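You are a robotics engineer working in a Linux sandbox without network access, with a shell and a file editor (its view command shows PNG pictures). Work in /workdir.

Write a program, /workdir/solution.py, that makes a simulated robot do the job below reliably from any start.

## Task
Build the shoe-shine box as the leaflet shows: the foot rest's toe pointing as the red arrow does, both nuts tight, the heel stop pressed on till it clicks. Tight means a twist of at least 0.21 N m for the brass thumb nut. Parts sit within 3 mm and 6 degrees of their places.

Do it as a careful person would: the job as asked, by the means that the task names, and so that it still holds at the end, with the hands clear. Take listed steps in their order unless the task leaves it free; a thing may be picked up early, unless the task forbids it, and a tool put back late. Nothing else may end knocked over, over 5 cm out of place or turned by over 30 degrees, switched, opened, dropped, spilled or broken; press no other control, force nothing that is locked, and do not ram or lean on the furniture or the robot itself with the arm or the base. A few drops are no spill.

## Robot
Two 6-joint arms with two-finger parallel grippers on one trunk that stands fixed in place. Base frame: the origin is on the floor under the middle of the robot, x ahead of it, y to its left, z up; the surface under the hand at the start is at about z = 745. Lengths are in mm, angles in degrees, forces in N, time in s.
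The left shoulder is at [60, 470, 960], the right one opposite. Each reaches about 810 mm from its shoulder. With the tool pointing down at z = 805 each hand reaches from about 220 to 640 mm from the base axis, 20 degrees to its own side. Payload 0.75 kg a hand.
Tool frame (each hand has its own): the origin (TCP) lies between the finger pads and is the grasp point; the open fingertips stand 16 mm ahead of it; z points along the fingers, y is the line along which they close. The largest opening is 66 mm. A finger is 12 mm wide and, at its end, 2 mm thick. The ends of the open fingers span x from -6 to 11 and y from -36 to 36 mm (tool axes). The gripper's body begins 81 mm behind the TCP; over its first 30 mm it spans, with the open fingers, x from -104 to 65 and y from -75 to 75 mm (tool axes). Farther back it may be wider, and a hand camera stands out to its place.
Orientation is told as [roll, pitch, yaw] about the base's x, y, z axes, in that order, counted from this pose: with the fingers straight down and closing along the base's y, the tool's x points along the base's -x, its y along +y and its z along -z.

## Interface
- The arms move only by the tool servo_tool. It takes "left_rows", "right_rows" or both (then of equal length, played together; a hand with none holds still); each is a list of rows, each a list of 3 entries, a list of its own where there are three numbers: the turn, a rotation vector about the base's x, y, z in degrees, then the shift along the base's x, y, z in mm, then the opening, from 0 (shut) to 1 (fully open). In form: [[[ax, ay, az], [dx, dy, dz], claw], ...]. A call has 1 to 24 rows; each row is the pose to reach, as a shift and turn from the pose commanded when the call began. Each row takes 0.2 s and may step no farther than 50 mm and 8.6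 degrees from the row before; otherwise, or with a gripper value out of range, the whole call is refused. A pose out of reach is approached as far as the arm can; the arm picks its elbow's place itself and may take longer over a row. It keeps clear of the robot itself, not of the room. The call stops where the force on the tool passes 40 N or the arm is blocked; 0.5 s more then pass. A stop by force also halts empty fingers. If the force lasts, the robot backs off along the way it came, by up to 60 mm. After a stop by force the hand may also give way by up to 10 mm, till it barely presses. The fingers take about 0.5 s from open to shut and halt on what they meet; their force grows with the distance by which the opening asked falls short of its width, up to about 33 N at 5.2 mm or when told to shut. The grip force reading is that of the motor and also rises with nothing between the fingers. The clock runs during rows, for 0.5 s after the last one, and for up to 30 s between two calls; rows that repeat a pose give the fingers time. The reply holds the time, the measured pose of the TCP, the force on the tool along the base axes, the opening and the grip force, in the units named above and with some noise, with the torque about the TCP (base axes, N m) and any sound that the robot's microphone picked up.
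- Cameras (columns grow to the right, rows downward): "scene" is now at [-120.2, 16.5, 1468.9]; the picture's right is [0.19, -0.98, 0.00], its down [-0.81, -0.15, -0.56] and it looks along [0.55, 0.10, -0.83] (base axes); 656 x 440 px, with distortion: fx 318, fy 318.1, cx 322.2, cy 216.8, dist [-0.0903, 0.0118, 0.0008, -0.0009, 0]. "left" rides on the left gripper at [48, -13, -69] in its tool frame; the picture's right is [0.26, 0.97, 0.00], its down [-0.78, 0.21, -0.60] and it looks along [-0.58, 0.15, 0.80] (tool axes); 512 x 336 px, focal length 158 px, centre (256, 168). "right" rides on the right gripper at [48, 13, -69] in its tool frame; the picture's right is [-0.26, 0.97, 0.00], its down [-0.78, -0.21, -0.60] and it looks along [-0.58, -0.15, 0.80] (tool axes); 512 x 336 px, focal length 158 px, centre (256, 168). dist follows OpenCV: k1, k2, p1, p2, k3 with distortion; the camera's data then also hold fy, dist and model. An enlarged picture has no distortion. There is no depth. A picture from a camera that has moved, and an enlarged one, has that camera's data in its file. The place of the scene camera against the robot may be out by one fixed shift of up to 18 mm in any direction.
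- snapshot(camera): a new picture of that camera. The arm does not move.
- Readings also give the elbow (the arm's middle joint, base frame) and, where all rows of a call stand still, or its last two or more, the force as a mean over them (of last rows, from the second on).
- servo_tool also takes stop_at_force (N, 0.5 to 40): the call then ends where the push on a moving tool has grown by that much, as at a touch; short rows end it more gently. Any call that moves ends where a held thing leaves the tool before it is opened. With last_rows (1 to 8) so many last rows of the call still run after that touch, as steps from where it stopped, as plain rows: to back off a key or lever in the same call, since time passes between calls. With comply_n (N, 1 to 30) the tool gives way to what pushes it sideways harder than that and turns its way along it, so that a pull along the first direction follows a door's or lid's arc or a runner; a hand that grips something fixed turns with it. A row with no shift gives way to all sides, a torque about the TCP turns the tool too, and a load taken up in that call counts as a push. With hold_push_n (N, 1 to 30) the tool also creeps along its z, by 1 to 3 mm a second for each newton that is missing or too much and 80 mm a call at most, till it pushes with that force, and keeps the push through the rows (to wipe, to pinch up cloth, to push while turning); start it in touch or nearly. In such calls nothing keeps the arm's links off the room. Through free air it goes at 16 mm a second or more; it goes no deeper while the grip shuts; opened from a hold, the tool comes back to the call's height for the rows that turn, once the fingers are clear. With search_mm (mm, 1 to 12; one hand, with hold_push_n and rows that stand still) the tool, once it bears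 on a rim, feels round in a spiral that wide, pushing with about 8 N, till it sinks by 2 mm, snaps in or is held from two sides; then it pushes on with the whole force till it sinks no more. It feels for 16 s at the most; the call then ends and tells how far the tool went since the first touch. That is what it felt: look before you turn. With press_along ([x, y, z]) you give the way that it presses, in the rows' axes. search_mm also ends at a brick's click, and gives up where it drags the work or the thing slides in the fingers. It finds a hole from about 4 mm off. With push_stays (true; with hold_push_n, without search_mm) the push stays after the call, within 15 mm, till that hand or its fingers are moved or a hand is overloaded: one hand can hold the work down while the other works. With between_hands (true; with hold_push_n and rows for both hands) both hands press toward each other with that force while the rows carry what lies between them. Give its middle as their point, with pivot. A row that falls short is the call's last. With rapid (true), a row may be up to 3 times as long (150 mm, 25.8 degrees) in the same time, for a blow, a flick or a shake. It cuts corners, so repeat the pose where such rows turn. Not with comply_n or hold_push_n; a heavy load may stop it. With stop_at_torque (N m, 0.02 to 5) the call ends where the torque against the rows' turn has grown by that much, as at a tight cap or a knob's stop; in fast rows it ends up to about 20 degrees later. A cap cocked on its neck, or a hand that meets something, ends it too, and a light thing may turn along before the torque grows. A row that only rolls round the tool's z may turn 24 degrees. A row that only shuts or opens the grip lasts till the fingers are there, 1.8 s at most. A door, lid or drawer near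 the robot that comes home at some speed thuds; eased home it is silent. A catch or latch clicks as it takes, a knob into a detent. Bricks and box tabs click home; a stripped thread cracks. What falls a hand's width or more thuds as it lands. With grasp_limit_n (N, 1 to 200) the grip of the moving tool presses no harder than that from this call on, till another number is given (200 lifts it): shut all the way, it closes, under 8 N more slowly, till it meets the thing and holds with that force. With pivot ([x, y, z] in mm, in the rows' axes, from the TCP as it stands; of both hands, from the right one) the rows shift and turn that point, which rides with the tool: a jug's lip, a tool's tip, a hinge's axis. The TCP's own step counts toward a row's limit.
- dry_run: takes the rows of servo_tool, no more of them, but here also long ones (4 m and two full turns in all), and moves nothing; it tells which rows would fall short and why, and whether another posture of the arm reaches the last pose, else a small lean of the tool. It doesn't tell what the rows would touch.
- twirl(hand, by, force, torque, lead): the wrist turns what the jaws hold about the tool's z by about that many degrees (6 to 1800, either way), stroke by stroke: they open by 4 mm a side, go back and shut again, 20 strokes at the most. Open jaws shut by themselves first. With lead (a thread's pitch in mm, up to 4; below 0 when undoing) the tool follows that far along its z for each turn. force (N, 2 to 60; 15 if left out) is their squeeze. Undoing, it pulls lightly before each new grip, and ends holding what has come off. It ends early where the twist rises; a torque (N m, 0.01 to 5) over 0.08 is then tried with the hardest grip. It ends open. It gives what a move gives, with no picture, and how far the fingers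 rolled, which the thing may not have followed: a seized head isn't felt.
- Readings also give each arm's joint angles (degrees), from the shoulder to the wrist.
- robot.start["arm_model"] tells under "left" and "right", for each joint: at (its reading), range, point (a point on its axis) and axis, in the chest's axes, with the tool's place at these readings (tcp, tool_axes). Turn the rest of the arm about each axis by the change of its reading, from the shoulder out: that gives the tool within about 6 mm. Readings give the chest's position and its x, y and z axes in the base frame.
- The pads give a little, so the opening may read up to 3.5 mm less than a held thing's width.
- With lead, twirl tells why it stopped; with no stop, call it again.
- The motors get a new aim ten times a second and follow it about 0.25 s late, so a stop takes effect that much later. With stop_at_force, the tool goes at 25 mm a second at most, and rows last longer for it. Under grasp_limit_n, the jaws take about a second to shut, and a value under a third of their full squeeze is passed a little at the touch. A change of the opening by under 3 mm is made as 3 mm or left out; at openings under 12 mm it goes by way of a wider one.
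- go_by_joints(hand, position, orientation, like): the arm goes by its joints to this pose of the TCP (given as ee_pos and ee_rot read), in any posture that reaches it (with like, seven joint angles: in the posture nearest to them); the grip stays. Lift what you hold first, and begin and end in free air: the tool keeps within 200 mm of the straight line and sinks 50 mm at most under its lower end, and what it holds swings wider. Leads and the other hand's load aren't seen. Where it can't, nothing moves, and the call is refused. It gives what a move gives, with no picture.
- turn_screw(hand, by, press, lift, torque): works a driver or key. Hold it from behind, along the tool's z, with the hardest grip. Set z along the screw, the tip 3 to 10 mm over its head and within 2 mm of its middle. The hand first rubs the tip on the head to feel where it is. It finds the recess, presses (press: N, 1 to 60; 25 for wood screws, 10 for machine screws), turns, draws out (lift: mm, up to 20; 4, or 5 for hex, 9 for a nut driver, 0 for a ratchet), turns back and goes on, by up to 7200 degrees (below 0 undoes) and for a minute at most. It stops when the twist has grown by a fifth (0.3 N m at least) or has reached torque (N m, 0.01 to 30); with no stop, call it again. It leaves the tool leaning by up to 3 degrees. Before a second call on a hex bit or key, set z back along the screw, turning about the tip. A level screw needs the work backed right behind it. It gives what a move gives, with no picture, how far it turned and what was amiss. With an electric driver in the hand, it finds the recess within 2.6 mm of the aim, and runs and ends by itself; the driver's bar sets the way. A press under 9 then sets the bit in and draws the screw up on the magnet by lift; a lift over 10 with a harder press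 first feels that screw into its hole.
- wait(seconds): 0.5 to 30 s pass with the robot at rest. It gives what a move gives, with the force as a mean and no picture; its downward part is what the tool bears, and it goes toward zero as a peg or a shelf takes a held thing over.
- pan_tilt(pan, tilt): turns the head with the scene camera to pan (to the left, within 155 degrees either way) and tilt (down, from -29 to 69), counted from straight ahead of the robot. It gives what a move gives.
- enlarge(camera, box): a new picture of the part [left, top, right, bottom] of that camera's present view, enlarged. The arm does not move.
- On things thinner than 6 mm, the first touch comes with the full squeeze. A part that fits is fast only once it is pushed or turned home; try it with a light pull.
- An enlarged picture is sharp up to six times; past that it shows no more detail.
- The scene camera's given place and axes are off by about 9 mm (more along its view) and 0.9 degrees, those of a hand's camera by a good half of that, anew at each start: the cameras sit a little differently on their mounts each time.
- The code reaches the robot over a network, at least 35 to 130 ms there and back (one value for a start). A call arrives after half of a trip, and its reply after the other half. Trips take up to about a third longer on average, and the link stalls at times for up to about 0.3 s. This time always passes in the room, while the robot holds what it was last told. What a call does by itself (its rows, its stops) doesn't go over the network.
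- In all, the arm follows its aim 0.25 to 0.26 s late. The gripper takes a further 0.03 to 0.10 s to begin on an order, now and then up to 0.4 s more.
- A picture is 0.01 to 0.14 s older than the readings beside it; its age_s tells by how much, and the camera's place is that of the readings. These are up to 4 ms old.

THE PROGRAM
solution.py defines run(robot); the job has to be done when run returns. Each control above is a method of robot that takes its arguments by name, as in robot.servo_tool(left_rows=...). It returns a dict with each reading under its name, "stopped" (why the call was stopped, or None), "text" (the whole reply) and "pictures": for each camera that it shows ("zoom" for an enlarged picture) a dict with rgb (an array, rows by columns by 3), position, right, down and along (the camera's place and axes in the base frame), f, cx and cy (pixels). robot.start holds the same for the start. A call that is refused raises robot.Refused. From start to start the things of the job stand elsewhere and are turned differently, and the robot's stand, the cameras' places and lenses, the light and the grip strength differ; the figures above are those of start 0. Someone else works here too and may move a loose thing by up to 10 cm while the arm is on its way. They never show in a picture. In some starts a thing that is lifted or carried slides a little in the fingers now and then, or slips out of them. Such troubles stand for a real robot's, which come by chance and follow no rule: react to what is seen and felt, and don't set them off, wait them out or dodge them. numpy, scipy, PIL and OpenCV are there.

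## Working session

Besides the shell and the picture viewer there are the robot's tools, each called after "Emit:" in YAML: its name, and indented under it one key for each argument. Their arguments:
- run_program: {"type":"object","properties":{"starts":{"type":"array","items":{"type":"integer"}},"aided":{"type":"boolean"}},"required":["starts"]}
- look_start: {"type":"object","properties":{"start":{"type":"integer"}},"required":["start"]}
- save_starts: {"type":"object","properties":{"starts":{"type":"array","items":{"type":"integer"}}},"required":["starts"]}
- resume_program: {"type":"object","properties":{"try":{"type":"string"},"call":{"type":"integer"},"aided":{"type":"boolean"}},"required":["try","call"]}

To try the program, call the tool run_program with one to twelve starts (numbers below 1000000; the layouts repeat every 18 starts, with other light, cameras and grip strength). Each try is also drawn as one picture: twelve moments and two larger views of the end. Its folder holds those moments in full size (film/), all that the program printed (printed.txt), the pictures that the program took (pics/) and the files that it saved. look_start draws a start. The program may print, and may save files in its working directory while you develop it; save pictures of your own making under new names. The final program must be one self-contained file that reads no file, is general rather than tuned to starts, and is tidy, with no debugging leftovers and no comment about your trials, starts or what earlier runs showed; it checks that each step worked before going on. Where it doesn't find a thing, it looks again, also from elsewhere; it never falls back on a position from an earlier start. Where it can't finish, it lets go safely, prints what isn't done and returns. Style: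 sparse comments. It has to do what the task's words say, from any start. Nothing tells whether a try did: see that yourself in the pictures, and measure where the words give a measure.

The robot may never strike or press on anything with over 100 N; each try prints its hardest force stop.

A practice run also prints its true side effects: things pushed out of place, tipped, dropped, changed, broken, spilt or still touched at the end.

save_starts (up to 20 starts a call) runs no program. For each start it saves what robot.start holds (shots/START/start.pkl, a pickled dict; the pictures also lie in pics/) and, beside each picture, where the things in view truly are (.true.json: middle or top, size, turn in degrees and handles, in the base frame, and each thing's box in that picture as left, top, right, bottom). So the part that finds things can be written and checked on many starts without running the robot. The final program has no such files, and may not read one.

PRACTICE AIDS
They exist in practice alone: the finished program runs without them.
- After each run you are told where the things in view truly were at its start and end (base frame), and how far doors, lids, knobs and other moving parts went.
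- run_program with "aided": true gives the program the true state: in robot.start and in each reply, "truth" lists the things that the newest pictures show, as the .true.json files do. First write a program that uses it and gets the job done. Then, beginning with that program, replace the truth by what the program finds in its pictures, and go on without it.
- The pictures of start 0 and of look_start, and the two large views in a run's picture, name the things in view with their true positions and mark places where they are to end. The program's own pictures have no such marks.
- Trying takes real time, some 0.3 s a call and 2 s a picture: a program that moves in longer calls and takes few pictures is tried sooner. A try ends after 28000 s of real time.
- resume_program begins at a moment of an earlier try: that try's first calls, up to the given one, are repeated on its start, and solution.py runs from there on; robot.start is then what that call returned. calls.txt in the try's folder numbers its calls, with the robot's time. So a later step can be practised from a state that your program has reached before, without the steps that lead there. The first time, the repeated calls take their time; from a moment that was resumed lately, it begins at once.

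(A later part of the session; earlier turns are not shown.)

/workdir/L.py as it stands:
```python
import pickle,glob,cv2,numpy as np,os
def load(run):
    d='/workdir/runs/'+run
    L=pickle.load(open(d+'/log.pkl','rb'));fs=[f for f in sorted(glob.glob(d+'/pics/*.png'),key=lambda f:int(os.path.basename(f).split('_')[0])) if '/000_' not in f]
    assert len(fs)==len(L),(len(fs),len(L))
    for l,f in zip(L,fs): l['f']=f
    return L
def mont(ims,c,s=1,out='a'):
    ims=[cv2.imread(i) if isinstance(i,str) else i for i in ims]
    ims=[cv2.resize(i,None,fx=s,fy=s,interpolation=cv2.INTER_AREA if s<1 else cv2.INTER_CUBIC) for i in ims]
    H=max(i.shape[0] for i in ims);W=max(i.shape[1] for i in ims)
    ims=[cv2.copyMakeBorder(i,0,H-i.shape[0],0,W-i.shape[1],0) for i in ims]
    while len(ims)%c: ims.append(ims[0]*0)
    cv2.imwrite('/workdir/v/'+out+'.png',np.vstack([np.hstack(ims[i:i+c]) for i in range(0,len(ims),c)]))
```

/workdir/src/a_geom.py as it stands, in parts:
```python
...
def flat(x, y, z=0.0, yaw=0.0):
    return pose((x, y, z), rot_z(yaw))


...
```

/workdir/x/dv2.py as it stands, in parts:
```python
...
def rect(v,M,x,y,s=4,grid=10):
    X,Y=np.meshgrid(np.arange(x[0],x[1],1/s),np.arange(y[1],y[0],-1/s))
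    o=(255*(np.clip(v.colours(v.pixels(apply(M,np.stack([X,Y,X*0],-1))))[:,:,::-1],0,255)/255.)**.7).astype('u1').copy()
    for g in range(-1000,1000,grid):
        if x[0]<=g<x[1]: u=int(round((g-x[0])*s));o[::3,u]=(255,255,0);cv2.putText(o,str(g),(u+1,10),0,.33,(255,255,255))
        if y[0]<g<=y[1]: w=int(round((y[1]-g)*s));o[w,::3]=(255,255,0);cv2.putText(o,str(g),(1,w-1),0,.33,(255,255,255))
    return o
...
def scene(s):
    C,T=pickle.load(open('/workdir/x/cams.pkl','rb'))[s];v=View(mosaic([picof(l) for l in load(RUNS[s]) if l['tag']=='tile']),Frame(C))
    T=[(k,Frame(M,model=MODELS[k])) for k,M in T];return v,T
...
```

```bash
cd /workdir; cat src/a_geom.py src/b_parts.py
```

```text
"""Builds the shoe-shine box. Lengths are in mm, angles in radians."""
import itertools

import cv2
import numpy as np
from numpy.linalg import inv, norm
from scipy.linalg import block_diag
from scipy.spatial import ConvexHull
from scipy.spatial.transform import Rotation

cv2.setNumThreads(1)
DEG = np.pi / 180
TABLE_Z = 745.0
UP = np.array([0.0, 0.0, 1.0])
DOWN = np.diag([-1.0, 1.0, -1.0])


# ---------------------------------------------------------------- geometry

def rot_x(a):
    c, s = np.cos(a), np.sin(a)
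    return np.array([[1, 0, 0], [0, c, -s], [0, s, c]])


def rot_y(a):
    c, s = np.cos(a), np.sin(a)
    return np.array([[c, 0, s], [0, 1, 0], [-s, 0, c]])


def rot_z(a):
    c, s = np.cos(a), np.sin(a)
    return np.array([[c, -s, 0], [s, c, 0], [0, 0, 1]])


def pose(p=(0, 0, 0), R=None):
    M = np.eye(4)
    M[:3, 3] = p
    if R is not None:
        M[:3, :3] = R
    return M


def flat(x, y, z=0.0, yaw=0.0):
    return pose((x, y, z), rot_z(yaw))


def raised(M, dz):
    return pose((0, 0, dz)) @ M


def apply(M, points):
    return np.asarray(points) @ M[:3, :3].T + M[:3, 3]


def rotvec(R):
    return Rotation.from_matrix(R).as_rotvec()


def rotmat(v):
    return cv2.Rodrigues(np.array(v, float))[0]


def twist(v):
    return pose(v[:3], rotmat(v[3:]))


def untwist(M):
    return np.r_[M[:3, 3], rotvec(M[:3, :3])]


def blend(A, B, s):
    return pose(A[:3, 3] + s * (B[:3, 3] - A[:3, 3]), rotmat(s * rotvec(B[:3, :3] @ A[:3, :3].T)) @ A[:3, :3])


def yaw_of(M):
    return np.arctan2(M[1, 0] - M[0, 1], M[0, 0] + M[1, 1])


def wrap(a, period=2 * np.pi):
    return (a + period / 2) % period - period / 2


def unit(v):
    return v / (norm(v, axis=-1, keepdims=True) + 1e-12)


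def spread(shift, turn):
    """Six standard deviations from mm and degrees."""
    return np.r_[np.broadcast_to(shift, 3), np.broadcast_to(turn, 3) * DEG]


class Frame:
    def __init__(self, local, parent=None, model=None):
        self.local, self.parent, self.model = local, parent, model

    @property
    def world(self):
        return self.local if self.parent is None else self.parent.world @ self.local

    def chain(self):
        return [self] + (self.parent.chain() if self.parent else [])

    def attach(self, parent):
        world = self.world
        self.parent, self.local = parent, world if parent is None else inv(parent.world) @ world


class Model:
    """A union of convex solids, each given as (corner points, material)."""

    def __init__(self, *solids, step=1.0):
        planes, owner, edges, self.faces = [], [], [], []
        for k, (points, _) in enumerate(solids):
            hull = ConvexHull(points)
            _, first, face = np.unique(hull.equations.round(4) + 0.0, axis=0, return_index=True, return_inverse=True)
            face = face.ravel()
            for i, j in zip(*np.nonzero(face[:, None] < face[hull.neighbors])):
                a, b = points[np.delete(hull.simplices[i], j)]
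                n = int(np.ceil(norm(b - a) / step))
                sides = hull.equations[[i, hull.neighbors[i, j]], :3].ravel()
                edges.append(np.c_[a + np.outer(np.arange(n) + 0.5, (b - a) / n), np.tile(np.r_[(b - a) / n, sides], (n, 1))])
            planes.append(hull.equations[first])
            owner += [k] * len(first)
        self.planes, self.owner = np.vstack(planes), np.array(owner)
        self.first = np.searchsorted(self.owner, np.arange(len(solids)))
        self.material = np.array([m for _, m in solids])
        self.points, self.steps, self.side_a, self.side_b = np.split(np.vstack(edges), 4, axis=1)
        self.smooth = (self.side_a * self.side_b).sum(1) > np.cos(24 * DEG)
        self.corners = np.vstack([p for p, _ in solids])
        self.low, self.high = self.corners.min(0), self.corners.max(0)
        self.centre = (self.low + self.high) / 2
        self.radius = norm(self.corners - self.centre, axis=1).max()

    def cast(self, origin, rays):
        """Distance along each ray to the first hit, and the plane that is hit."""
        slope = rays @ self.planes[:, :3].T
        slope[slope == 0] = 1e-12
        t = -(self.planes[:, :3] @ origin + self.planes[:, 3]) / slope
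        inward = np.where(slope < 0, t, -np.inf)
        enter = np.maximum.reduceat(inward, self.first, axis=1)
        leave = np.minimum.reduceat(np.where(slope > 0, t, np.inf), self.first, axis=1)
        enter[(enter > leave) | (enter < 0)] = np.inf
        solid = enter.argmin(1)
        return enter.min(1), np.where(self.owner == solid[:, None], inward, -np.inf).argmax(1)

    def distance(self, points):
        """A lower bound on the distance of each point; negative inside."""
        d = points @ self.planes[:, :3].T + self.planes[:, 3]
        return np.maximum.reduceat(d, self.first, axis=-1).min(-1)


def slab(outline, z0, z1, material):
    return np.array([(x, y, z) for x, y in outline for z in (z0, z1)], float), material


def box(x, y, z, material):
    """Each of x, y, z is a (low, high) pair or a width about zero."""
    spans = [(-s / 2, s / 2) if np.isscalar(s) else s for s in (x, y, z)]
    return np.array(list(itertools.product(*spans)), float), material


def lathe(x, y, profile, material, sides=24):
    a = np.arange(sides) * 2 * np.pi / sides
    return np.vstack([np.c_[x + r * np.cos(a), y + r * np.sin(a), np.full(sides, z)] for r, z in profile]), material


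def disc(x, y, diameter, z, material):
    return lathe(x, y, [(diameter / 2, z - 0.1), (diameter / 2, z + 0.02)], material)


def rounded(length, width, radius):
    a = np.linspace(0, np.pi / 2, 6)
    return [(sx * (length / 2 - radius + radius * np.cos(t)), sy * (width / 2 - radius + radius * np.sin(t)))
            for sx in (-1, 1) for sy in (-1, 1) for t in a]


# ---------------------------------------------------------------- the kit (origin: middle of the underside)

CLOTH, PINE, WALNUT, RED, BRASS, BLACK, STEEL, HOLE, BIRCH, PAPER, FINGER, ROBOT = range(12)
SIGNS = (-1, 1)
CORNERS = ((1, 1), (-1, 1), (-1, -1), (1, -1))
SOLE = [(-94.5, 11), (-93.6, 15), (-91.5, 18.4), (-88.5, 20.4), (-84.5, 21.5), (38, 29.2), (45, 29.1), (52, 28),
        (89.5, 18.2), (94, 16.4), (97.2, 13.1), (99, 9.4), (99.5, 5.4)]


def peg(x, y, diameter, z0, z1):
    r = diameter / 2
    return lathe(x, y, [(r, z0), (r, z1 - 2.2), (r - 1, z1)], PINE)


MODELS = {
    "floor": Model(slab(rounded(280, 190, 8), 0, 18, PINE),
                   slab([(40.7, -94.9), (40.7, -77.5), (60, -86.2)], 17.9, 18.02, RED),
                   *[box((112 * a - 8.2, 112 * a + 8.2), (66 * b - 8.2, 66 * b + 8.2), (17.9, 18.02), HOLE) for a, b in CORNERS],
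                   *[lathe(112 * a, 0, [(2.9, 18), (2.9, 143)], STEEL, 16) for a in SIGNS]),
    "post": Model(box(15.6, 15.6, (0, 14), WALNUT), box((-14, 3.9), (-14, 3.9), (14, 98), WALNUT),
                  box((-7, 14), (-7, 14), (14, 98), WALNUT), box((11.1, 14), (-14, -7), (14, 98), WALNUT),
                  box((-14, -7), (11.1, 14), (14, 98), WALNUT), peg(0, 0, 8, 98, 110)),
    "side wall": Model(box(209, 6, (0, 37), RED), box((-104.5, -3.6), 6, (37, 55), RED), box((3.6, 104.5), 6, (37, 55), RED)),
    "end wall": Model(box(117, 6, (0, 83), RED)),
    "divider": Model(box(139.6, 6, (0, 37), PINE), box(163, 6, (37, 55), PINE)),
    "rail": Model(slab(rounded(28, 160, 3.5), 0, 14, WALNUT), disc(0, 0, 6.7, 14, HOLE),
                  *[disc(0, 66 * a, 8.5, 14, HOLE) for a in SIGNS]),
    "bridge": Model(slab(rounded(256, 40, 6.5), 0, 14, PINE), *[disc(112 * a, 0, 6.9, 14, HOLE) for a in SIGNS],
                    *[peg(45 * a, 0, 10, 14, 25) for a in SIGNS]),
    "nut": Model(lathe(0, 0, [(8.7, 0), (8.7, 6.5)], BRASS), lathe(0, 0, [(14.6, 6.5), (14.6, 15.5)], BRASS),
                 disc(0, 0, 6.3, 15.5, HOLE)),
    "pillar": Model(lathe(0, 0, [(14, 0), (14, 11), (11, 16.6)], WALNUT), lathe(0, 0, [(11, 16.6), (14, 22), (14, 34)], WALNUT),
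                    peg(0, 0, 10, 34, 45)),
    "foot rest": Model(slab(SOLE + [(x, -y) for x, y in SOLE], 0, 13, PINE), *[disc(45 * a, 0, 10.5, 13, HOLE) for a in SIGNS],
                       *[lathe(-77, 10 * a, [(2.5, 13), (2.5, 22)], STEEL, 16) for a in SIGNS],
                       *[box((x - 3, x + 3), 33.4, (12.9, 13.02), BLACK) for x in (-22.3, -10.3, 1.7, 13.7, 25.7, 61.7, 73.7)]),
    "heel stop": Model(slab(rounded(16, 34.5, 3.2), 0, 16, BLACK)),
    "rack": Model(box((-115, 178), 224, (0, 6), BIRCH), box((127, 178), 224, (6, 21), BIRCH),
                  *[box((x + 8 * a - 4.5, x + 8 * a + 4.5), 90, (6, 20), BIRCH) for x in (-94, -47, 0, 47, 94) for a in SIGNS]),
}

FINGER_TIP = [(-1.45, 0, 16), (8.75, 0, 16), (-1.45, 1, 16), (8.75, 1, 16),
              (-17.25, 4.2, -30), (17.15, 5.1, -30), (-15.25, 21.8, -30), (17.15, 23.8, -30)]
FINGER_BASE = [(x, y, z) for x, z in ((-17, -28), (17.5, -28), (-29, -58), (26, -42), (26, -58)) for y in (5, 27)]


def fingers(width, material):
    solids = [(FINGER_TIP, material), (FINGER_BASE, ROBOT)]
    return Model(*[((np.array(p) + [0, width / 2, 0]) * [1, s, 1], m) for p, m in solids for s in SIGNS],
                 step=1.0 if material == FINGER else 50.0)
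```

```bash
cd /workdir; cat src/c_vision.py x/dv2.py x/kin.py
```

```text
# ---------------------------------------------------------------- fitting models to pictures

class View:
    """An undistorted picture, the frame of its camera and what may hide things in it."""

    def __init__(self, picture, frame, cloth=None, blockers=()):
        self.frame, self.cloth, self.blockers = frame, cloth, list(blockers)
        self.f, self.centre = picture["f"], np.array([picture["cx"], picture["cy"]]) - 0.5
        self.rgb = cv2.GaussianBlur(picture["rgb"].astype(np.float32), (0, 0), 0.8)
        self.size = np.array(self.rgb.shape[1::-1])

    def project(self, p):
        return self.centre + self.f * p[..., :2] / np.maximum(p[..., 2:], 1.0)

    def pixels(self, points):
        return self.project(apply(inv(self.frame.world), points))

    def holds(self, uv, margin=0):
        return ((uv >= margin) & (uv <= self.size - 1 - margin)).all(-1)

    def rays(self, uv):
        return unit(np.c_[(uv - self.centre) / self.f, np.ones(len(uv))]) @ self.frame.world[:3, :3].T

    def colours(self, uv, image=None):
        uv = uv.astype(np.float32)
        return cv2.remap(self.rgb if image is None else image, uv[..., 0], uv[..., 1], cv2.INTER_LINEAR,
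                         borderMode=cv2.BORDER_REPLICATE)

    def trace(self, uv, things):
        """Distance, material and surface normal of what each pixel shows."""
        eye, rays = self.frame.world[:3, 3], self.rays(uv)
        depth = (eye[2] - TABLE_Z + 2) / np.maximum(-rays[:, 2], 1e-3)
        material, normal = np.full(len(uv), CLOTH), np.tile(UP, (len(uv), 1))
        for thing in itertools.chain(things, self.blockers):
            M, model = thing.world, thing.model
            to_centre = apply(M, model.centre) - eye
            near = np.nonzero(to_centre @ to_centre - np.maximum(rays @ to_centre, 0) ** 2 < model.radius ** 2)[0]
            if len(near):
                t, plane = model.cast((eye - M[:3, 3]) @ M[:3, :3], rays[near] @ M[:3, :3])
                hit = t < depth[near]
                near, plane = near[hit], plane[hit]
                depth[near], material[near] = t[hit], model.material[model.owner[plane]]
                normal[near] = model.planes[plane, :3] @ M[:3, :3].T
        return depth, material, normal


def tone(rgb):
    """Two hue coordinates and the brightness, all logarithmic."""
    c = np.log(rgb + 6.0)
    return np.stack([c[..., 0] - c[..., 1], c[..., 2] - c[..., 1], c.mean(-1)], -1)


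def cloth_hue(view):
    x, y = np.meshgrid(np.arange(240, 700, 8), np.arange(-440, 560, 8))
    uv = view.pixels(np.c_[x.ravel(), y.ravel(), np.full(x.size, TABLE_Z)])
    t = tone(view.colours(uv[view.holds(uv, 3)][None]))[0]
    t = t[t[:, 2] > 4]
    return np.r_[np.median(t[t[:, 0] < np.percentile(t[:, 0], 10) + 0.08], axis=0)[:2], 0]


def likeness(view, rgb, material):
    """From 0 to 1: how well the colours suit the materials, with hues judged against the table's cloth."""
    if view.cloth is None:
        return np.ones(rgb.shape[:-1])
    d = tone(rgb) - view.cloth - TONE_MEAN[material]
    return np.exp(-0.5 * np.einsum("...i,...ij,...j->...", d, TONE_INFO[material], d))


class Edges:
    """Points on a thing's visible edges and how much each place along their normals looks like that edge."""

    def __init__(self, view, thing, things, reach, most=350):
        self.view, self.thing, self.reach, self.count = view, thing, reach, 0
        model, M = thing.model, inv(view.frame.world) @ thing.world
        to_eye = inv(M)[:3, 3] - model.points
        front_a, front_b = (to_eye * model.side_a).sum(1) > 0, (to_eye * model.side_b).sum(1) > 0
        i = np.nonzero(np.where(model.smooth, front_a != front_b, front_a | front_b))[0]
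        p = apply(M, model.points[i])
        uv = view.project(p)
        step = view.project(p + model.steps[i] @ M[:3, :3].T) - uv
        length = norm(step, axis=1) * (view.holds(uv, 5) & (p[:, 2] > 20))
        keep = np.diff(np.cumsum(length) // max(3.0, length.sum() / (3 * most)), prepend=0) > 0
        if not keep.any():
            return
        i, p, uv, along = i[keep], p[keep], uv[keep], unit(step[keep])
        across = along[:, ::-1] * [1, -1]
        things = [thing] + [t for t in things if t is not thing]
        depth, material, normal = view.trace(np.vstack([uv, uv - 2.5 * across, uv + 2.5 * across]), things)
        material, normal = material.reshape(3, -1)[1:], normal.reshape(3, -1, 3)[1:]
        keep = (depth[:len(uv)] > norm(p, axis=1) - 0.4) & (material != ROBOT).all(0)
        keep &= (material[0] != material[1]) | ((normal[0] * normal[1]).sum(1) < 0.8)
        keep = np.nonzero(keep)[0]
        keep = keep[::len(keep) // most + 1]
        self.count = len(keep)
        if self.count:
            self.index, self.p, self.uv, self.across = i[keep], p[keep], uv[keep], across[keep]
            self.material, self.normal = material[:, keep], normal[:, keep]
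            self.search(along[keep])

    def search(self, along):
        view, offsets = self.view, np.arange(-self.reach - 3, self.reach + 4)
        grid = self.uv[:, None] + offsets[:, None] * self.across[:, None]
        rgb = sum(view.colours(grid + s * along[:, None]) for s in (-2, 0, 2)) / 3
        slope = norm(rgb[:, 2:] - rgb[:, :-2], axis=2)
        lo, mid, hi = slope[:, 1:-3], slope[:, 2:-2], slope[:, 3:-1]
        before, after = rgb[:, :-6], rgb[:, 6:]
        contrast = norm(after - before, axis=2) / (0.06 * np.minimum(before, after).mean(2) + 7)
        score = ((mid >= lo) & (mid > hi) & view.holds(grid[:, 3:-3], 2)) * contrast ** 3 / (1 + contrast ** 3)
        score *= np.minimum(mid / (0.25 * norm(after - before, axis=2) + 1e-6), 1) ** 2
        for side, rgb in enumerate((before, after)):
            material = self.material[side][:, None]
            floor = np.where(material == CLOTH, 0.3, 0.1)
            score *= floor + (1 - floor) * likeness(view, rgb, material) ** 0.25
        rise = self.normal[1, :, 2] - self.normal[0, :, 2]
        lit = (self.material[0] == self.material[1]) & (abs(rise) > 0.7)
        score[lit[:, None] & ((after - before).sum(2) * rise[:, None] < 0)] *= 0.2
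        best, rows = np.argsort(-score, axis=1)[:, :4], np.arange(self.count)[:, None]
        self.weight = score[rows, best]
        self.offset = best - self.reach + np.clip(0.5 * (hi - lo) / np.maximum(2 * mid - lo - hi, 1e-6), -0.5, 0.5)[rows, best]

    def jacobian(self, frames):
        view, p = self.view, self.p
        camera = view.frame.world
        pull = np.c_[self.across, -(self.across * p[:, :2]).sum(1) / p[:, 2]] * (view.f / p[:, 2:])
        columns = []
        for frame in frames:
            sign = (frame in self.thing.chain()) - (frame in view.frame.chain())
            M = inv(frame.world) @ camera
            force = sign * pull @ M[:3, :3].T
            columns += [force, np.cross(apply(M, p), force)]
        return np.hstack(columns)

    def support(self, within=1.3):
        """Number of points that have their edge where the model puts it."""
        return (self.weight * np.exp(-0.5 * (self.offset / within) ** 2)).max(1).sum() if self.count else 0.0

    def share(self, within=1.3):
        return self.support(within) / max(self.count, 12)


def settle(J, offset, weight, info, pull, x, widths):
    """Robust least squares, narrowing in on the edge candidates."""
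    for width in widths:
        w = weight * np.exp(-0.5 * ((offset - (J @ x)[:, None]) / width) ** 2)
        total = w.sum(1)
        trust = total / (total + 0.1) / max(width, 2.0) ** 2
        H = (J.T * trust) @ J + info
        x = np.linalg.solve(H, J.T @ (trust * (w * offset).sum(1) / (total + 1e-9)) + pull)
    return x, H, np.log1p(w.max(1) / 0.1).sum()


def fit(pairs, free, things=(), reach=None, rounds=(6, 4)):
    """Moves the free frames until the models lie on the pictures' edges.

    pairs: (view, thing); free: frame -> six standard deviations or a covariance, in its own axes.
    Returns the edges of each pair and the covariance of the frames.
    """
    frames = list(free)
    prior = [frame.local for frame in frames]
    cov = block_diag(*[np.diag(s ** 2) if s.ndim == 1 else s for s in free.values()]) + 1e-12 * np.eye(6 * len(frames))
    H = info = inv(cov)
    for k, span in enumerate(((reach,) if reach else ()) + rounds):
        edges = [e for e in (Edges(view, thing, things, span) for view, thing in pairs) if e.count]
        if not edges:
            break
        J = np.vstack([e.jacobian(frames) for e in edges])
        offset, weight = np.vstack([e.offset for e in edges]), np.vstack([e.weight for e in edges])
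        away = np.concatenate([untwist(inv(M) @ frame.local) for M, frame in zip(prior, frames)])
        starts, widths = [np.zeros(len(info))], [2.5, 2, 1.5, 1.2, 1.2]
        if reach and k == 0:
            trials = np.random.default_rng(0).standard_normal((1500, len(info))) @ np.linalg.cholesky(cov).T
            some = slice(None, None, len(J) // 250 + 1)
            width = max(reach / 9, 2.0)
            miss = (offset[some] - (trials @ J[some].T)[..., None]).astype(np.float32) / width
            votes = (weight[some].astype(np.float32) / (1 + miss * miss) ** 2).max(2).sum(1)
            starts += list(trials[np.argsort(-votes)[:7]])
            widths = [width * 1.3, width, width, width * 0.7, 2.5, 2, 2, 1.5]
        results = [settle(J, offset, weight, info, -info @ away, x, widths) for x in starts]
        x, H, _ = max(results, key=lambda r: r[2] - 3 * (r[0] + away) @ info @ (r[0] + away))
        for frame, v in zip(frames, x.reshape(-1, 6)):
            frame.local = frame.local @ twist(v)
    return [Edges(view, thing, things, 4) for view, thing in pairs], inv(H)


def mosaic(tiles, f=1000.0):
    """Joins enlarged pictures from one camera pose."""
    ends = [(np.array([[0, 0], t["rgb"].shape[1::-1]]) - [t["cx"], t["cy"]]) * f / t["f"] for t in tiles]
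    low, high = np.floor(np.min(ends, (0, 1))), np.max(ends, (0, 1))
    rgb = np.zeros((*(high - low).astype(int)[::-1], 3), np.uint8)
    for tile, (corner, _) in sorted(zip(tiles, ends), key=lambda pair: pair[0]["f"]):
        k = f / tile["f"]
        cv2.warpAffine(tile["rgb"], np.c_[k * np.eye(2), corner - low + (k - 1) / 2], rgb.shape[1::-1], rgb,
                       cv2.INTER_LINEAR, cv2.BORDER_TRANSPARENT)
    return dict(tiles[0], rgb=rgb, f=f, cx=-low[0], cy=-low[1])
import sys,json,time,pickle,os;sys.path.insert(0,'/workdir')
import glob
for _f in sorted(glob.glob('/workdir/src/*.py')): exec(compile(open(_f).read(),_f,'exec'))
from L import load,mont
np.set_printoptions(precision=2,suppress=True,linewidth=170)
U6=np.array([1,1,1,DEG,DEG,DEG])
RUNS=['006_start%d'%s for s in range(12)]+['007_start%d'%s for s in range(12,18)]
MOUNTS=pickle.load(open('/workdir/x/mounts.pkl','rb'))
def truth(s): return json.load(open('/workdir/shots/%d/pics/000_scene.true.json'%s))['things']
def picof(l): return {**l['pic'],'rgb':cv2.imread(l['f'])[:,:,::-1]}
def camof(l):
    p=l['pic'];R=np.c_[p['right'],p['down'],p['along']];u,_,v=np.linalg.svd(R);return pose(p['position'],u@v)
def tcp(l,h): return pose(l['read'][h+'_ee_pos'],Rotation.from_euler('xyz',l['read'][h+'_ee_rot'],degrees=True).as_matrix()@DOWN)
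def draw(v,es,s=1):
    o=cv2.resize((255*(np.clip(v.rgb[:,:,::-1],0,255)/255)**.75).astype('u1'),None,fx=s,fy=s,interpolation=cv2.INTER_CUBIC)
    for e in es:
        if e.view is v and e.count:
            g=(e.weight*np.exp(-.5*(e.offset/1.3)**2)).max(1)
            for u,k in zip(e.uv,g): cv2.circle(o,tuple(np.round(((u+.5)*s-.5)*16).astype(int)),8,(0,255,0) if k>.3 else (0,0,255),-1,cv2.LINE_8,4)
    return o
def rect(v,M,x,y,s=4,grid=10):
    X,Y=np.meshgrid(np.arange(x[0],x[1],1/s),np.arange(y[1],y[0],-1/s))
    o=(255*(np.clip(v.colours(v.pixels(apply(M,np.stack([X,Y,X*0],-1))))[:,:,::-1],0,255)/255.)**.7).astype('u1').copy()
    for g in range(-1000,1000,grid):
        if x[0]<=g<x[1]: u=int(round((g-x[0])*s));o[::3,u]=(255,255,0);cv2.putText(o,str(g),(u+1,10),0,.33,(255,255,255))
        if y[0]<g<=y[1]: w=int(round((y[1]-g)*s));o[w,::3]=(255,255,0);cv2.putText(o,str(g),(1,w-1),0,.33,(255,255,255))
    return o
KIND={'floor':'floor','post':'post','side':'side wall','tall end':'end wall','divider':'divider','rail':'rail','bridge':'bridge','pillar':'pillar','rest':'foot rest','nut':'nut','heel':'heel stop'}
def kindof(n): return [v for k,v in KIND.items() if k in n][0]
def truthposes(s):
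    out=[]
    for t in truth(s):
        k=kindof(t['name'])
        if t['tilt']>20: continue
        M=flat(*t['centre'][:2],t['foot_top_z'][0],t['yaw']*DEG)@flat(-2.5*(k=='foot rest'),0);out.append((k,M))
    d=[M for k,M in out if k=='divider'][0];w=[M for k,M in out if 'wall' in k];u=unit(np.mean([M[:3,3] for M in w],0)-d[:3,3])
    out.append(('rack',flat(*(d[:2,3]+94*u[:2]),745,np.arctan2(u[1],u[0]))));return out
def scene(s):
    C,T=pickle.load(open('/workdir/x/cams.pkl','rb'))[s];v=View(mosaic([picof(l) for l in load(RUNS[s]) if l['tag']=='tile']),Frame(C))
    T=[(k,Frame(M,model=MODELS[k])) for k,M in T];return v,T
def owners(solids,step=1.0):
    out=[];base=0
    for points,_ in solids:
        hull=ConvexHull(points);_,first,face=np.unique(hull.equations.round(4)+0.0,axis=0,return_index=True,return_inverse=True);face=face.ravel()
        for i,j in zip(*np.nonzero(face[:,None]<face[hull.neighbors])):
            ia,ib=np.delete(hull.simplices[i],j);n=int(np.ceil(norm(points[ib]-points[ia])/step))
            out+= [(base+ia,base+ib,(k+.5)/n) for k in range(n)]
        base+=len(points)
    return np.array(out)
def tune(f,d,sets,its=(8,6,5,4,4),sig=2.,least=.25):
    """sets: (views, frames with this model, other things, free)"""
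    keys=list(d)
    for R in its:
        S=f(**d);m=Model(*S);ow=owners(S);ia,ib,fr=ow[:,0].astype(int),ow[:,1].astype(int),ow[:,2:];dP=[]
        for k in keys: c=(np.vstack([p for p,_ in f(**{**d,k:d[k]+.01})])-m.corners)/.01;dP.append(c[ia]*(1-fr)+c[ib]*fr)
        Hs=np.eye(len(keys))/sig**2;g=np.zeros(len(keys));keep=[];alles=[]
        for views,Fs,others,free in sets:
            for F in Fs: F.model=m
            Js=[];es=[];frames=list(free)
            for v in views:
                for F in Fs+[o for o in others if any(fr_ in v.frame.chain() for fr_ in frames)]:
                    e=Edges(v,F,Fs+others,R if F in Fs else 4,most=500)
                    if not e.count or e.share(R/2)<least: continue
                    M=inv(v.frame.world)@F.world;p=e.p;pull=np.c_[e.across,-(e.across*p[:,:2]).sum(1)/p[:,2]]*(v.f/p[:,2:])@M[:3,:3]
                    Js.append(np.c_[e.jacobian(frames),np.array([(pull*x[e.index]).sum(1)*(F in Fs) for x in dP]).T]);es.append(e)
            if not es: continue
            n=6*len(frames);s=np.r_[np.concatenate(list(free.values()))+1e-6,np.full(len(keys),sig)];info=np.diag(1/s**2)
            x,H,_=settle(np.vstack(Js),np.vstack([e.offset for e in es]),np.vstack([e.weight for e in es]),info,0*s,0*s,[R/2,R/2,R/3,R/4,R/4])
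            Sx=inv(inv(H)[n:,n:]);Hs+=Sx-info[n:,n:];g+=Sx@x[n:];keep.append((frames,x,H,n));alles+=[e for e in es if e.thing in Fs]
        dx=np.linalg.solve(Hs,g)
        for frames,x,H,n in keep:
            for F,vv in zip(frames,(x[:n]-np.linalg.solve(H[:n,:n],H[:n,n:]@(dx-x[n:]))).reshape(-1,6)): F.local=F.local@twist(vv)
        for k,x in zip(keys,dx): d[k]+=x
    print(', '.join('%s=%.2f(%.2f)'%(k,d[k],e) for k,e in zip(keys,np.sqrt(np.diag(inv(Hs))))),'share %.2f'%np.mean([e.share() for e in alles]));return alles
def handviews(s,cloth=True):
    _,extra,hv=pickle.load(open('/workdir/x/col2.pkl','rb'));L=load(RUNS[s]);out=[]
    for h in('left','right'):
        for i,M in hv[s,h][1]:
            tool=Frame(M);out.append(View(picof(L[i]),Frame(MOUNTS[RUNS[s],h],tool),hv[s,h][0] if cloth else None,[Frame(np.eye(4),tool,fingers(66,ROBOT))]))
    return out,[(k,Frame(M,model=MODELS[k])) for k,M in extra[s]]
SH={'left':np.array([60.,470,960]),'right':np.array([60.,-470,960])}
def chain(h,q):
    R0=rot_z(q[0]);R1=R0@rot_y(q[1]);e=SH[h]+R1@[59.5,0,300];R2=R1@rot_y(q[2]);w=e+R2[:,2]*300
    R3=R2@rot_z(q[3]);R4=R3@rot_y(q[4]);M=pose(w+R4[:,2]*199.75,R4@rot_z(q[5]))
    return M,np.array([SH[h],SH[h],e,w,w,w]),np.array([UP,R0[:,1],R0[:,1],R2[:,2],R3[:,1],R4[:,2]])
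def fk(h,q): return chain(h,q)[0]
def jac(h,q):
    M,P,A=chain(h,q);return np.r_[M[:3,:3].T@np.cross(A,M[:3,3]-P).T,M[:3,:3].T@A.T]
def ik(h,M,flip=False):
    w=M[:3,3]-M[:3,2]*199.75-SH[h];q0=np.arctan2(w[1],w[0]);r=np.hypot(w[0],w[1]);L=np.hypot(59.5,300);b=np.arctan2(59.5,300)
    d=np.hypot(r,w[2]);c=(d*d-L*L-300**2)/(2*L*300)
    if abs(c)>1: return None
    e=np.arccos(c);q1=np.arctan2(r,w[2])-np.arctan2(300*np.sin(e),L+300*c)-b;q2=e+b
    R=(rot_z(q0)@rot_y(q1+q2)).T@M[:3,:3];s=-1 if flip else 1
    return np.array([q0,q1,q2,np.arctan2(s*R[1,2],s*R[0,2]),s*np.arccos(np.clip(R[2,2],-1,1)),np.arctan2(s*R[2,1],-s*R[2,0])])
def grav(h,q):
    M,P,A=chain(h,q);cs=[(.8,(P[1]+P[2])/2,1),(.75,(P[2]+P[3])/2,2),(.35,apply(M,[0,0,-150]),4),(.55,apply(M,[-15,0,-95]),5)]
    return np.array([sum(m*9.81e-3*A[j]@np.cross(c-P[j],-UP) for m,c,k in cs if k>=j) for j in range(6)])
```

View /workdir/start0/pics/000_scene.png

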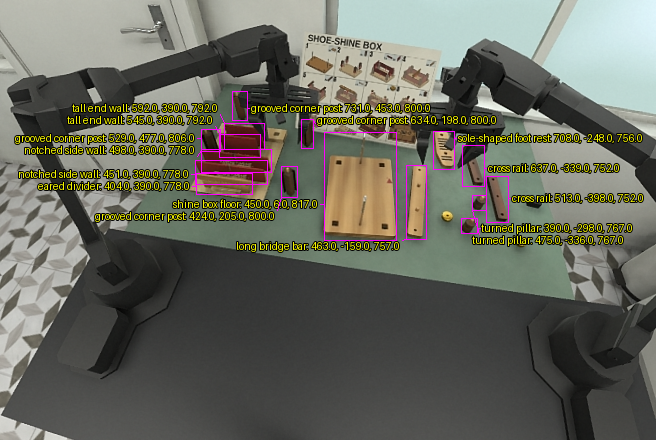

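```bash
cd /workdir; cat x/core0.py L.py; cat solution.py | head -80; ls v | head -50; python3 -c "
import json;print(json.dumps(json.load(open('shots/0/pics/000_scene.true.json')))[:2500])"
```

```text
import time, pickle
import numpy as np, cv2
from scipy.spatial.transform import Rotation as Ro
np.set_printoptions(precision=2,suppress=True,linewidth=170)
D=np.pi/180
SH={'left':np.array([60.,470,960]),'right':np.array([60.,-470,960])}
SG={'left':np.array([-1,1,1,-1,1,-1.]),'right':np.ones(6)}
DOWN=np.diag([-1.,1,-1])
def rz(a): c,s=np.cos(a),np.sin(a); return np.array([[c,-s,0],[s,c,0],[0,0,1]])
def ry(a): c,s=np.cos(a),np.sin(a); return np.array([[c,0,s],[0,1,0],[-s,0,c]])
def rx(a): c,s=np.cos(a),np.sin(a); return np.array([[1,0,0],[0,c,-s],[0,s,c]])
def T(R=np.eye(3),p=(0,0,0)):
    M=np.eye(4);M[:3,:3]=R;M[:3,3]=p;return M
inv=np.linalg.inv
def rv(R): return Ro.from_matrix(R).as_rotvec()
def er(v): return Ro.from_rotvec(v).as_matrix()
def fk(h,q):
    R=rz(q[0])@ry(q[1]);e=SH[h]+R@[59.5,0,300];R=R@ry(q[2]);w=e+R[:,2]*300
    R=R@rz(q[3])@ry(q[4])@rz(q[5]);return T(R,w+R[:,2]*199.75)
def ik(h,M,flip=False):
    w=M[:3,3]-M[:3,2]*199.75-SH[h];q0=np.arctan2(w[1],w[0]);r=np.hypot(w[0],w[1]);L=np.hypot(59.5,300);b=np.arctan2(59.5,300)
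    d=np.hypot(r,w[2]);c=(d*d-L*L-300**2)/(2*L*300)
    if abs(c)>1: return None
    e=np.arccos(c);q1=np.arctan2(r,w[2])-np.arctan2(300*np.sin(e),L+300*c)-b;q2=e+b
    R=(rz(q0)@ry(q1+q2)).T@M[:3,:3];s=-1 if flip else 1
    return np.array([q0,q1,q2,np.arctan2(s*R[1,2],s*R[0,2]),s*np.arccos(np.clip(R[2,2],-1,1)),np.arctan2(s*R[2,1],-s*R[2,0])])
def pose(p,yaw=0,tilt=0,spin=0): return T(rz(yaw*D)@ry(-tilt*D)@DOWN@rz(spin*D),p)
class Bot:
    def __init__(s,robot):
        s.r=robot;s.last=robot.start;s.cmd={h:s.tcp(h) for h in SH};s.grip={h:1. for h in SH};s.log=[]
    def tcp(s,h): return T(Ro.from_euler('xyz',s.last[h+'_ee_rot'],degrees=True).as_matrix()@DOWN,s.last[h+'_ee_pos'])
    def q(s,h): return np.delete(s.last[h+'_joint angles'],2)*D*SG[h]
    def rows(s,h,Ms,grip=None,**kw):
        if grip is not None: s.grip[h]=grip
        for i in range(0,len(Ms),24):
            c=s.cmd[h];ch=Ms[i:i+24]
            rows=[[(rv(M[:3,:3]@c[:3,:3].T)/D).tolist(),(M[:3,3]-c[:3,3]).tolist(),s.grip[h]] for M in ch]
            s.last=s.r.servo_tool(**{h+'_rows':rows},**kw);s.cmd[h]=ch[-1]
            if s.last['stopped']: print('STOP',s.last['stopped']);s.cmd[h]=s.tcp(h);break
        return s.last
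    def line(s,h,M,step=40,hold=1,**kw):
        c=s.cmd[h];v=rv(M[:3,:3]@c[:3,:3].T);d=M[:3,3]-c[:3,3]
        n=int(max(1,np.ceil(np.linalg.norm(d)/step),np.ceil(np.linalg.norm(v)/D/7)))
        return s.rows(h,[T(er(v*k/n)@c[:3,:3],c[:3,3]+d*k/n) for k in range(1,n+1)]+[M]*hold,**kw)
    def joint(s,h,M,**kw):
        a=ik(h,s.cmd[h]);b=ik(h,M)
        n=int(np.ceil(max(np.abs(b-a).max()/D/4,1)))
        while True:
            Ms=[s.cmd[h]]+[fk(h,a+(b-a)*k/n) for k in range(1,n+1)]
            if all(np.linalg.norm(A[:3,3]-B[:3,3])<45 and np.linalg.norm(rv(A[:3,:3]@B[:3,:3].T))<8*D for A,B in zip(Ms,Ms[1:])): break
            n+=1
        return s.rows(h,Ms[1:]+[M],**kw)
    def err(s,h):
        a=s.tcp(h);c=s.cmd[h];return np.r_[a[:3,3]-c[:3,3],rv(a[:3,:3]@c[:3,:3].T)/D]
    def show(s,h,tag=''):
        print(tag,'t',s.last['time'],'pos',s.tcp(h)[:3,3],'err',s.err(h),'dq',(s.q(h)-ik(h,s.cmd[h]))/D,'F',s.last[h+'_wrist_force'],'w',s.last[h+'_grip_width'])
    def snap(s,cam,box=None,tag=''):
        r=s.r.snapshot(camera=cam) if box is None else s.r.enlarge(camera=cam,box=[int(x) for x in box])
        p=list(r['pictures'].values())[0]
        s.log.append(dict(cam=cam,box=box,tag=tag,pic={k:v for k,v in p.items() if k!='rgb'},read={k:v for k,v in s.last.items() if k not in('pictures','text')},cmd=dict(s.cmd),keys=list(r)))
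        return p
    def save(s): pickle.dump(s.log,open('log.pkl','wb'))
    def park(s):
        for h,g in(('left',1),('right',-1)):
            M=s.cmd[h].copy();M[2,3]=1060;s.line(h,M)
            s.joint(h,pose([200,g*700,1060],yaw=g*59))
def camT(h):
    s=1 if h=='left' else -1
    r=np.array([.2565*s,.9665,0]);a=np.array([-.578,.1535*s,.8015]);a/=np.linalg.norm(a);r-=a*(r@a);r/=np.linalg.norm(r)
    return T(np.c_[r,np.cross(a,r),a],[48,-13*s,-69])
def look(b,h,P,half,tag=''):
    C=b.tcp(h)@camT(h);p=inv(C)@np.r_[P,1];u=256+157.8*p[0]/p[2];v=168+157.8*p[1]/p[2];w=max(28,157.8*half/p[2]*1.15+12)
    w=min(w,168);W=w*512/336;u=np.clip(u,W,512-W);v=np.clip(v,w,336-w)
    return b.snap(h,[u-W,v-w,u+W,v+w],tag)
def view(b,h,P,half,yaw,tilt,spin,dist,tag='',ahead=.25):
    R=pose([0,0,0],yaw,tilt,spin)[:3,:3];d=R@np.array([-ahead,0,1]);d/=np.linalg.norm(d)
    M=T(R,np.array(P)-d*dist-R@camT(h)[:3,3]);q=ik(h,M)
    if q is None or abs(q[5])>170*D or q[2]<5*D or abs(q[4])>120*D or q[1]>68*D: print('skip',tag,yaw,tilt,spin);return
    b.joint(h,M);return look(b,h,P,half,tag)
import pickle,glob,cv2,numpy as np,os
def load(run):
    d='/workdir/runs/'+run
    L=pickle.load(open(d+'/log.pkl','rb'));fs=[f for f in sorted(glob.glob(d+'/pics/*.png'),key=lambda f:int(os.path.basename(f).split('_')[0])) if '/000_' not in f]
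    assert len(fs)==len(L),(len(fs),len(L))
    for l,f in zip(L,fs): l['f']=f
    return L
def mont(ims,c,s=1,out='a'):
    ims=[cv2.imread(i) if isinstance(i,str) else i for i in ims]
    ims=[cv2.resize(i,None,fx=s,fy=s,interpolation=cv2.INTER_AREA if s<1 else cv2.INTER_CUBIC) for i in ims]
    H=max(i.shape[0] for i in ims);W=max(i.shape[1] for i in ims)
    ims=[cv2.copyMakeBorder(i,0,H-i.shape[0],0,W-i.shape[1],0) for i in ims]
    while len(ims)%c: ims.append(ims[0]*0)
    cv2.imwrite('/workdir/v/'+out+'.png',np.vstack([np.hstack(ims[i:i+c]) for i in range(0,len(ims),c)]))
import time, pickle
import numpy as np, cv2
from scipy.spatial.transform import Rotation as Ro
np.set_printoptions(precision=2,suppress=True,linewidth=170)
D=np.pi/180
SH={'left':np.array([60.,470,960]),'right':np.array([60.,-470,960])}
SG={'left':np.array([-1,1,1,-1,1,-1.]),'right':np.ones(6)}
DOWN=np.diag([-1.,1,-1])
def rz(a): c,s=np.cos(a),np.sin(a); return np.array([[c,-s,0],[s,c,0],[0,0,1]])
def ry(a): c,s=np.cos(a),np.sin(a); return np.array([[c,0,s],[0,1,0],[-s,0,c]])
def rx(a): c,s=np.cos(a),np.sin(a); return np.array([[1,0,0],[0,c,-s],[0,s,c]])
def T(R=np.eye(3),p=(0,0,0)):
    M=np.eye(4);M[:3,:3]=R;M[:3,3]=p;return M
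inv=np.linalg.inv
def rv(R): return Ro.from_matrix(R).as_rotvec()
def er(v): return Ro.from_rotvec(v).as_matrix()
def fk(h,q):
    R=rz(q[0])@ry(q[1]);e=SH[h]+R@[59.5,0,300];R=R@ry(q[2]);w=e+R[:,2]*300
    R=R@rz(q[3])@ry(q[4])@rz(q[5]);return T(R,w+R[:,2]*199.75)
def ik(h,M,flip=False):
    w=M[:3,3]-M[:3,2]*199.75-SH[h];q0=np.arctan2(w[1],w[0]);r=np.hypot(w[0],w[1]);L=np.hypot(59.5,300);b=np.arctan2(59.5,300)
    d=np.hypot(r,w[2]);c=(d*d-L*L-300**2)/(2*L*300)
    if abs(c)>1: return None
    e=np.arccos(c);q1=np.arctan2(r,w[2])-np.arctan2(300*np.sin(e),L+300*c)-b;q2=e+b
    R=(rz(q0)@ry(q1+q2)).T@M[:3,:3];s=-1 if flip else 1
    return np.array([q0,q1,q2,np.arctan2(s*R[1,2],s*R[0,2]),s*np.arccos(np.clip(R[2,2],-1,1)),np.arctan2(s*R[2,1],-s*R[2,0])])
def pose(p,yaw=0,tilt=0,spin=0): return T(rz(yaw*D)@ry(-tilt*D)@DOWN@rz(spin*D),p)
class Bot:
    def __init__(s,robot):
        s.r=robot;s.last=robot.start;s.cmd={h:s.tcp(h) for h in SH};s.grip={h:1. for h in SH};s.log=[]
    def tcp(s,h): return T(Ro.from_euler('xyz',s.last[h+'_ee_rot'],degrees=True).as_matrix()@DOWN,s.last[h+'_ee_pos'])
    def q(s,h): return np.delete(s.last[h+'_joint angles'],2)*D*SG[h]
    def rows(s,h,Ms,grip=None,**kw):
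        if grip is not None: s.grip[h]=grip
        for i in range(0,len(Ms),24):
            c=s.cmd[h];ch=Ms[i:i+24]
            rows=[[(rv(M[:3,:3]@c[:3,:3].T)/D).tolist(),(M[:3,3]-c[:3,3]).tolist(),s.grip[h]] for M in ch]
            s.last=s.r.servo_tool(**{h+'_rows':rows},**kw);s.cmd[h]=ch[-1]
            if s.last['stopped']: print('STOP',s.last['stopped']);s.cmd[h]=s.tcp(h);break
        return s.last
    def line(s,h,M,step=40,hold=1,**kw):
        c=s.cmd[h];v=rv(M[:3,:3]@c[:3,:3].T);d=M[:3,3]-c[:3,3]
        n=int(max(1,np.ceil(np.linalg.norm(d)/step),np.ceil(np.linalg.norm(v)/D/7)))
        return s.rows(h,[T(er(v*k/n)@c[:3,:3],c[:3,3]+d*k/n) for k in range(1,n+1)]+[M]*hold,**kw)
    def joint(s,h,M,**kw):
        a=ik(h,s.cmd[h]);b=ik(h,M)
        n=int(np.ceil(max(np.abs(b-a).max()/D/4,1)))
        while True:
            Ms=[s.cmd[h]]+[fk(h,a+(b-a)*k/n) for k in range(1,n+1)]
            if all(np.linalg.norm(A[:3,3]-B[:3,3])<45 and np.linalg.norm(rv(A[:3,:3]@B[:3,:3].T))<8*D for A,B in zip(Ms,Ms[1:])): break
            n+=1
        return s.rows(h,Ms[1:]+[M],**kw)
    def err(s,h):
        a=s.tcp(h);c=s.cmd[h];return np.r_[a[:3,3]-c[:3,3],rv(a[:3,:3]@c[:3,:3].T)/D]
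    def show(s,h,tag=''):
        print(tag,'t',s.last['time'],'pos',s.tcp(h)[:3,3],'err',s.err(h),'dq',(s.q(h)-ik(h,s.cmd[h]))/D,'F',s.last[h+'_wrist_force'],'w',s.last[h+'_grip_width'])
    def snap(s,cam,box=None,tag=''):
        r=s.r.snapshot(camera=cam) if box is None else s.r.enlarge(camera=cam,box=[int(x) for x in box])
        p=list(r['pictures'].values())[0]
        s.log.append(dict(cam=cam,box=box,tag=tag,pic={k:v for k,v in p.items() if k!='rgb'},read={k:v for k,v in s.last.items() if k not in('pictures','text')},cmd=dict(s.cmd),keys=list(r)))
        return p
    def save(s): pickle.dump(s.log,open('log.pkl','wb'))
    def park(s):
        for h,g in(('left',1),('right',-1)):
            M=s.cmd[h].copy();M[2,3]=1060;s.line(h,M)
            s.joint(h,pose([200,g*700,1060],yaw=g*59))
def camT(h):
    s=1 if h=='left' else -1
    r=np.array([.2565*s,.9665,0]);a=np.array([-.578,.1535*s,.8015]);a/=np.linalg.norm(a);r-=a*(r@a);r/=np.linalg.norm(r)
    return T(np.c_[r,np.cross(a,r),a],[48,-13*s,-69])
def look(b,h,P,half,tag=''):
    C=b.tcp(h)@camT(h);p=inv(C)@np.r_[P,1];u=256+157.8*p[0]/p[2];v=168+157.8*p[1]/p[2];w=max(28,157.8*half/p[2]*1.15+12)
    w=min(w,168);W=w*512/336;u=np.clip(u,W,512-W);v=np.clip(v,w,336-w)
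    return b.snap(h,[u-W,v-w,u+W,v+w],tag)
def view(b,h,P,half,yaw,tilt,spin,dist,tag='',ahead=.25):
    R=pose([0,0,0],yaw,tilt,spin)[:3,:3];d=R@np.array([-ahead,0,1]);d/=np.linalg.norm(d)
    M=T(R,np.array(P)-d*dist-R@camT(h)[:3,3]);q=ik(h,M)
    if q is None or abs(q[5])>170*D or q[2]<5*D or abs(q[4])>120*D or q[1]>68*D: print('skip',tag,yaw,tilt,spin);return
    b.joint(h,M);return look(b,h,P,half,tag)
def run(robot):
a.png
b.png
c.png
g0.png
g1.png
g2.png
{"time_s": 0.0, "things": [{"name": "shine box floor", "centre": [450.0, 6.0, 817.0], "size": [280.0, 190.0, 143.0], "yaw": 5.0, "tilt": 0, "foot_top_z": [745.0, 888.0], "box": [324, 132, 396, 240]}, {"name": "grooved corner post", "centre": [634.0, 198.0, 800.0], "size": [28.0, 28.0, 110.0], "yaw": -123.0, "tilt": 0, "foot_top_z": [745.0, 855.0], "box": [301, 119, 313, 148]}, {"name": "grooved corner post", "centre": [731.0, 453.0, 800.0], "size": [28.0, 28.0, 110.0], "yaw": -158.0, "tilt": 0, "foot_top_z": [745.0, 855.0], "box": [232, 91, 247, 120]}, {"name": "grooved corner post", "centre": [424.0, 205.0, 800.0], "size": [28.0, 28.0, 110.0], "yaw": -22.0, "tilt": 0, "foot_top_z": [745.0, 855.0], "box": [281, 166, 297, 197]}, {"name": "grooved corner post", "centre": [529.0, 477.0, 806.0], "size": [28.0, 28.0, 110.0], "yaw": 8.0, "tilt": 0, "foot_top_z": [751.0, 861.0], "box": [201, 129, 220, 151]}, {"name": "notched side wall", "centre": [451.0, 390.0, 778.0], "size": [209.0, 6.0, 55.0], "yaw": -90.0, "tilt": 0, "foot_top_z": [751.0, 806.0], "box": [195, 160, 267, 184]}, {"name": "tall end wall", "centre": [545.0, 390.0, 792.0], "size": [117.0, 6.0, 83.0], "yaw": -90.0, "tilt": 0, "foot_top_z": [751.0, 834.0], "box": [219, 134, 260, 157]}, {"name": "notched side wall", "centre": [498.0, 390.0, 778.0], "size": [209.0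, 6.0, 55.0], "yaw": -90.0, "tilt": 0, "foot_top_z": [751.0, 806.0], "box": [201, 149, 271, 172]}, {"name": "tall end wall", "centre": [592.0, 390.0, 792.0], "size": [117.0, 6.0, 83.0], "yaw": -90.0, "tilt": 0, "foot_top_z": [751.0, 834.0], "box": [224, 123, 264, 149]}, {"name": "eared divider", "centre": [404.0, 390.0, 778.0], "size": [163.0, 6.0, 55.0], "yaw": -90.0, "tilt": 0, "foot_top_z": [751.0, 806.0], "box": [196, 173, 252, 194]}, {"name": "cross rail", "centre": [637.0, -339.0, 752.0], "size": [28.0, 160.0, 14.0], "yaw": 96.0, "tilt": 0, "foot_top_z": [745.0, 759.0], "box": [462, 145, 484, 186]}, {"name": "turned pillar", "centre": [390.0, -298.0, 767.0], "size": [28.0, 28.0, 45.0], "yaw": -83.0, "tilt": 0, "foot_top_z": [745.0, 790.0], "box": [461, 218, 477, 233]}, {"name": "cross rail", "centre": [513.0, -398.0, 752.0], "size": [28.0, 160.0, 14.0], "yaw": -87.0, "tilt": 0, "foot_top_z": [745.0, 759.0], "box": [486, 176, 508, 222]}, {"name": "turned pillar", "centre": [475.0, -336.0, 767.0], "size": [28.0, 28.0, 45.0], "yaw": 180.0, "tilt": 0, "foot_top_z": [745.0, 790.0], "box": [472, 195, 486, 210]}, {"name": "long bridge bar", "c
```

```bash
cd /workdir; export OMP_NUM_THREADS=1 OPENBLAS_NUM_THREADS=1; cat > t16.py <<'E'
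exec(open('x/dv2.py').read())
L=load('004_start0');print([(i,l['tag']) for i,l in enumerate(L)])
ims=[]
for s in range(18):
    v,T=scene(s)
    o=rect(v,flat(0,0,745,-np.pi/2),(-700,620),(160,900),s=.48,grid=1000)
    cv2.putText(o,str(s),(5,20),0,.7,(0,255,255),2);ims.append(o)
mont(ims[:9],3,1,'a');mont(ims[9:],3,1,'b');print(v.size)
E
python3 t16.py
```

```text
[(0, 'all'), (1, 'open'), (2, 'open'), (3, 'g'), (4, 'g'), (5, 'g'), (6, 'g'), (7, 'g'), (8, 'g'), (9, 'post'), (10, 'post'), (11, 'post'), (12, 'post'), (13, 'post'), (14, 'post'), (15, 'rack'), (16, 'rack'), (17, 'rack'), (18, 'rack'), (19, 'rack'), (20, 'div'), (21, 'floor'), (22, 'floor'), (23, 'floor'), (24, 'floor'), (25, 'floor'), (26, 'floor'), (27, 'open'), (28, 'open'), (29, 'g'), (30, 'g'), (31, 'g'), (32, 'g'), (33, 'g'), (34, 'g'), (35, 'pillar'), (36, 'pillar'), (37, 'pillar'), (38, 'pillar'), (39, 'nut'), (40, 'nut'), (41, 'nut'), (42, 'nut'), (43, 'heel'), (44, 'heel'), (45, 'heel'), (46, 'heel'), (47, 'rail'), (48, 'rail'), (49, 'rail'), (50, 'rail'), (51, 'rest'), (52, 'rest'), (53, 'bridge'), (54, 'bridge'), (55, 'bridge'), (56, 'bridge'), (57, 'floor'), (58, 'floor'), (59, 'floor'), (60, 'floor'), (61, 'floor'), (62, 'floor')]
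[1809  695]
```

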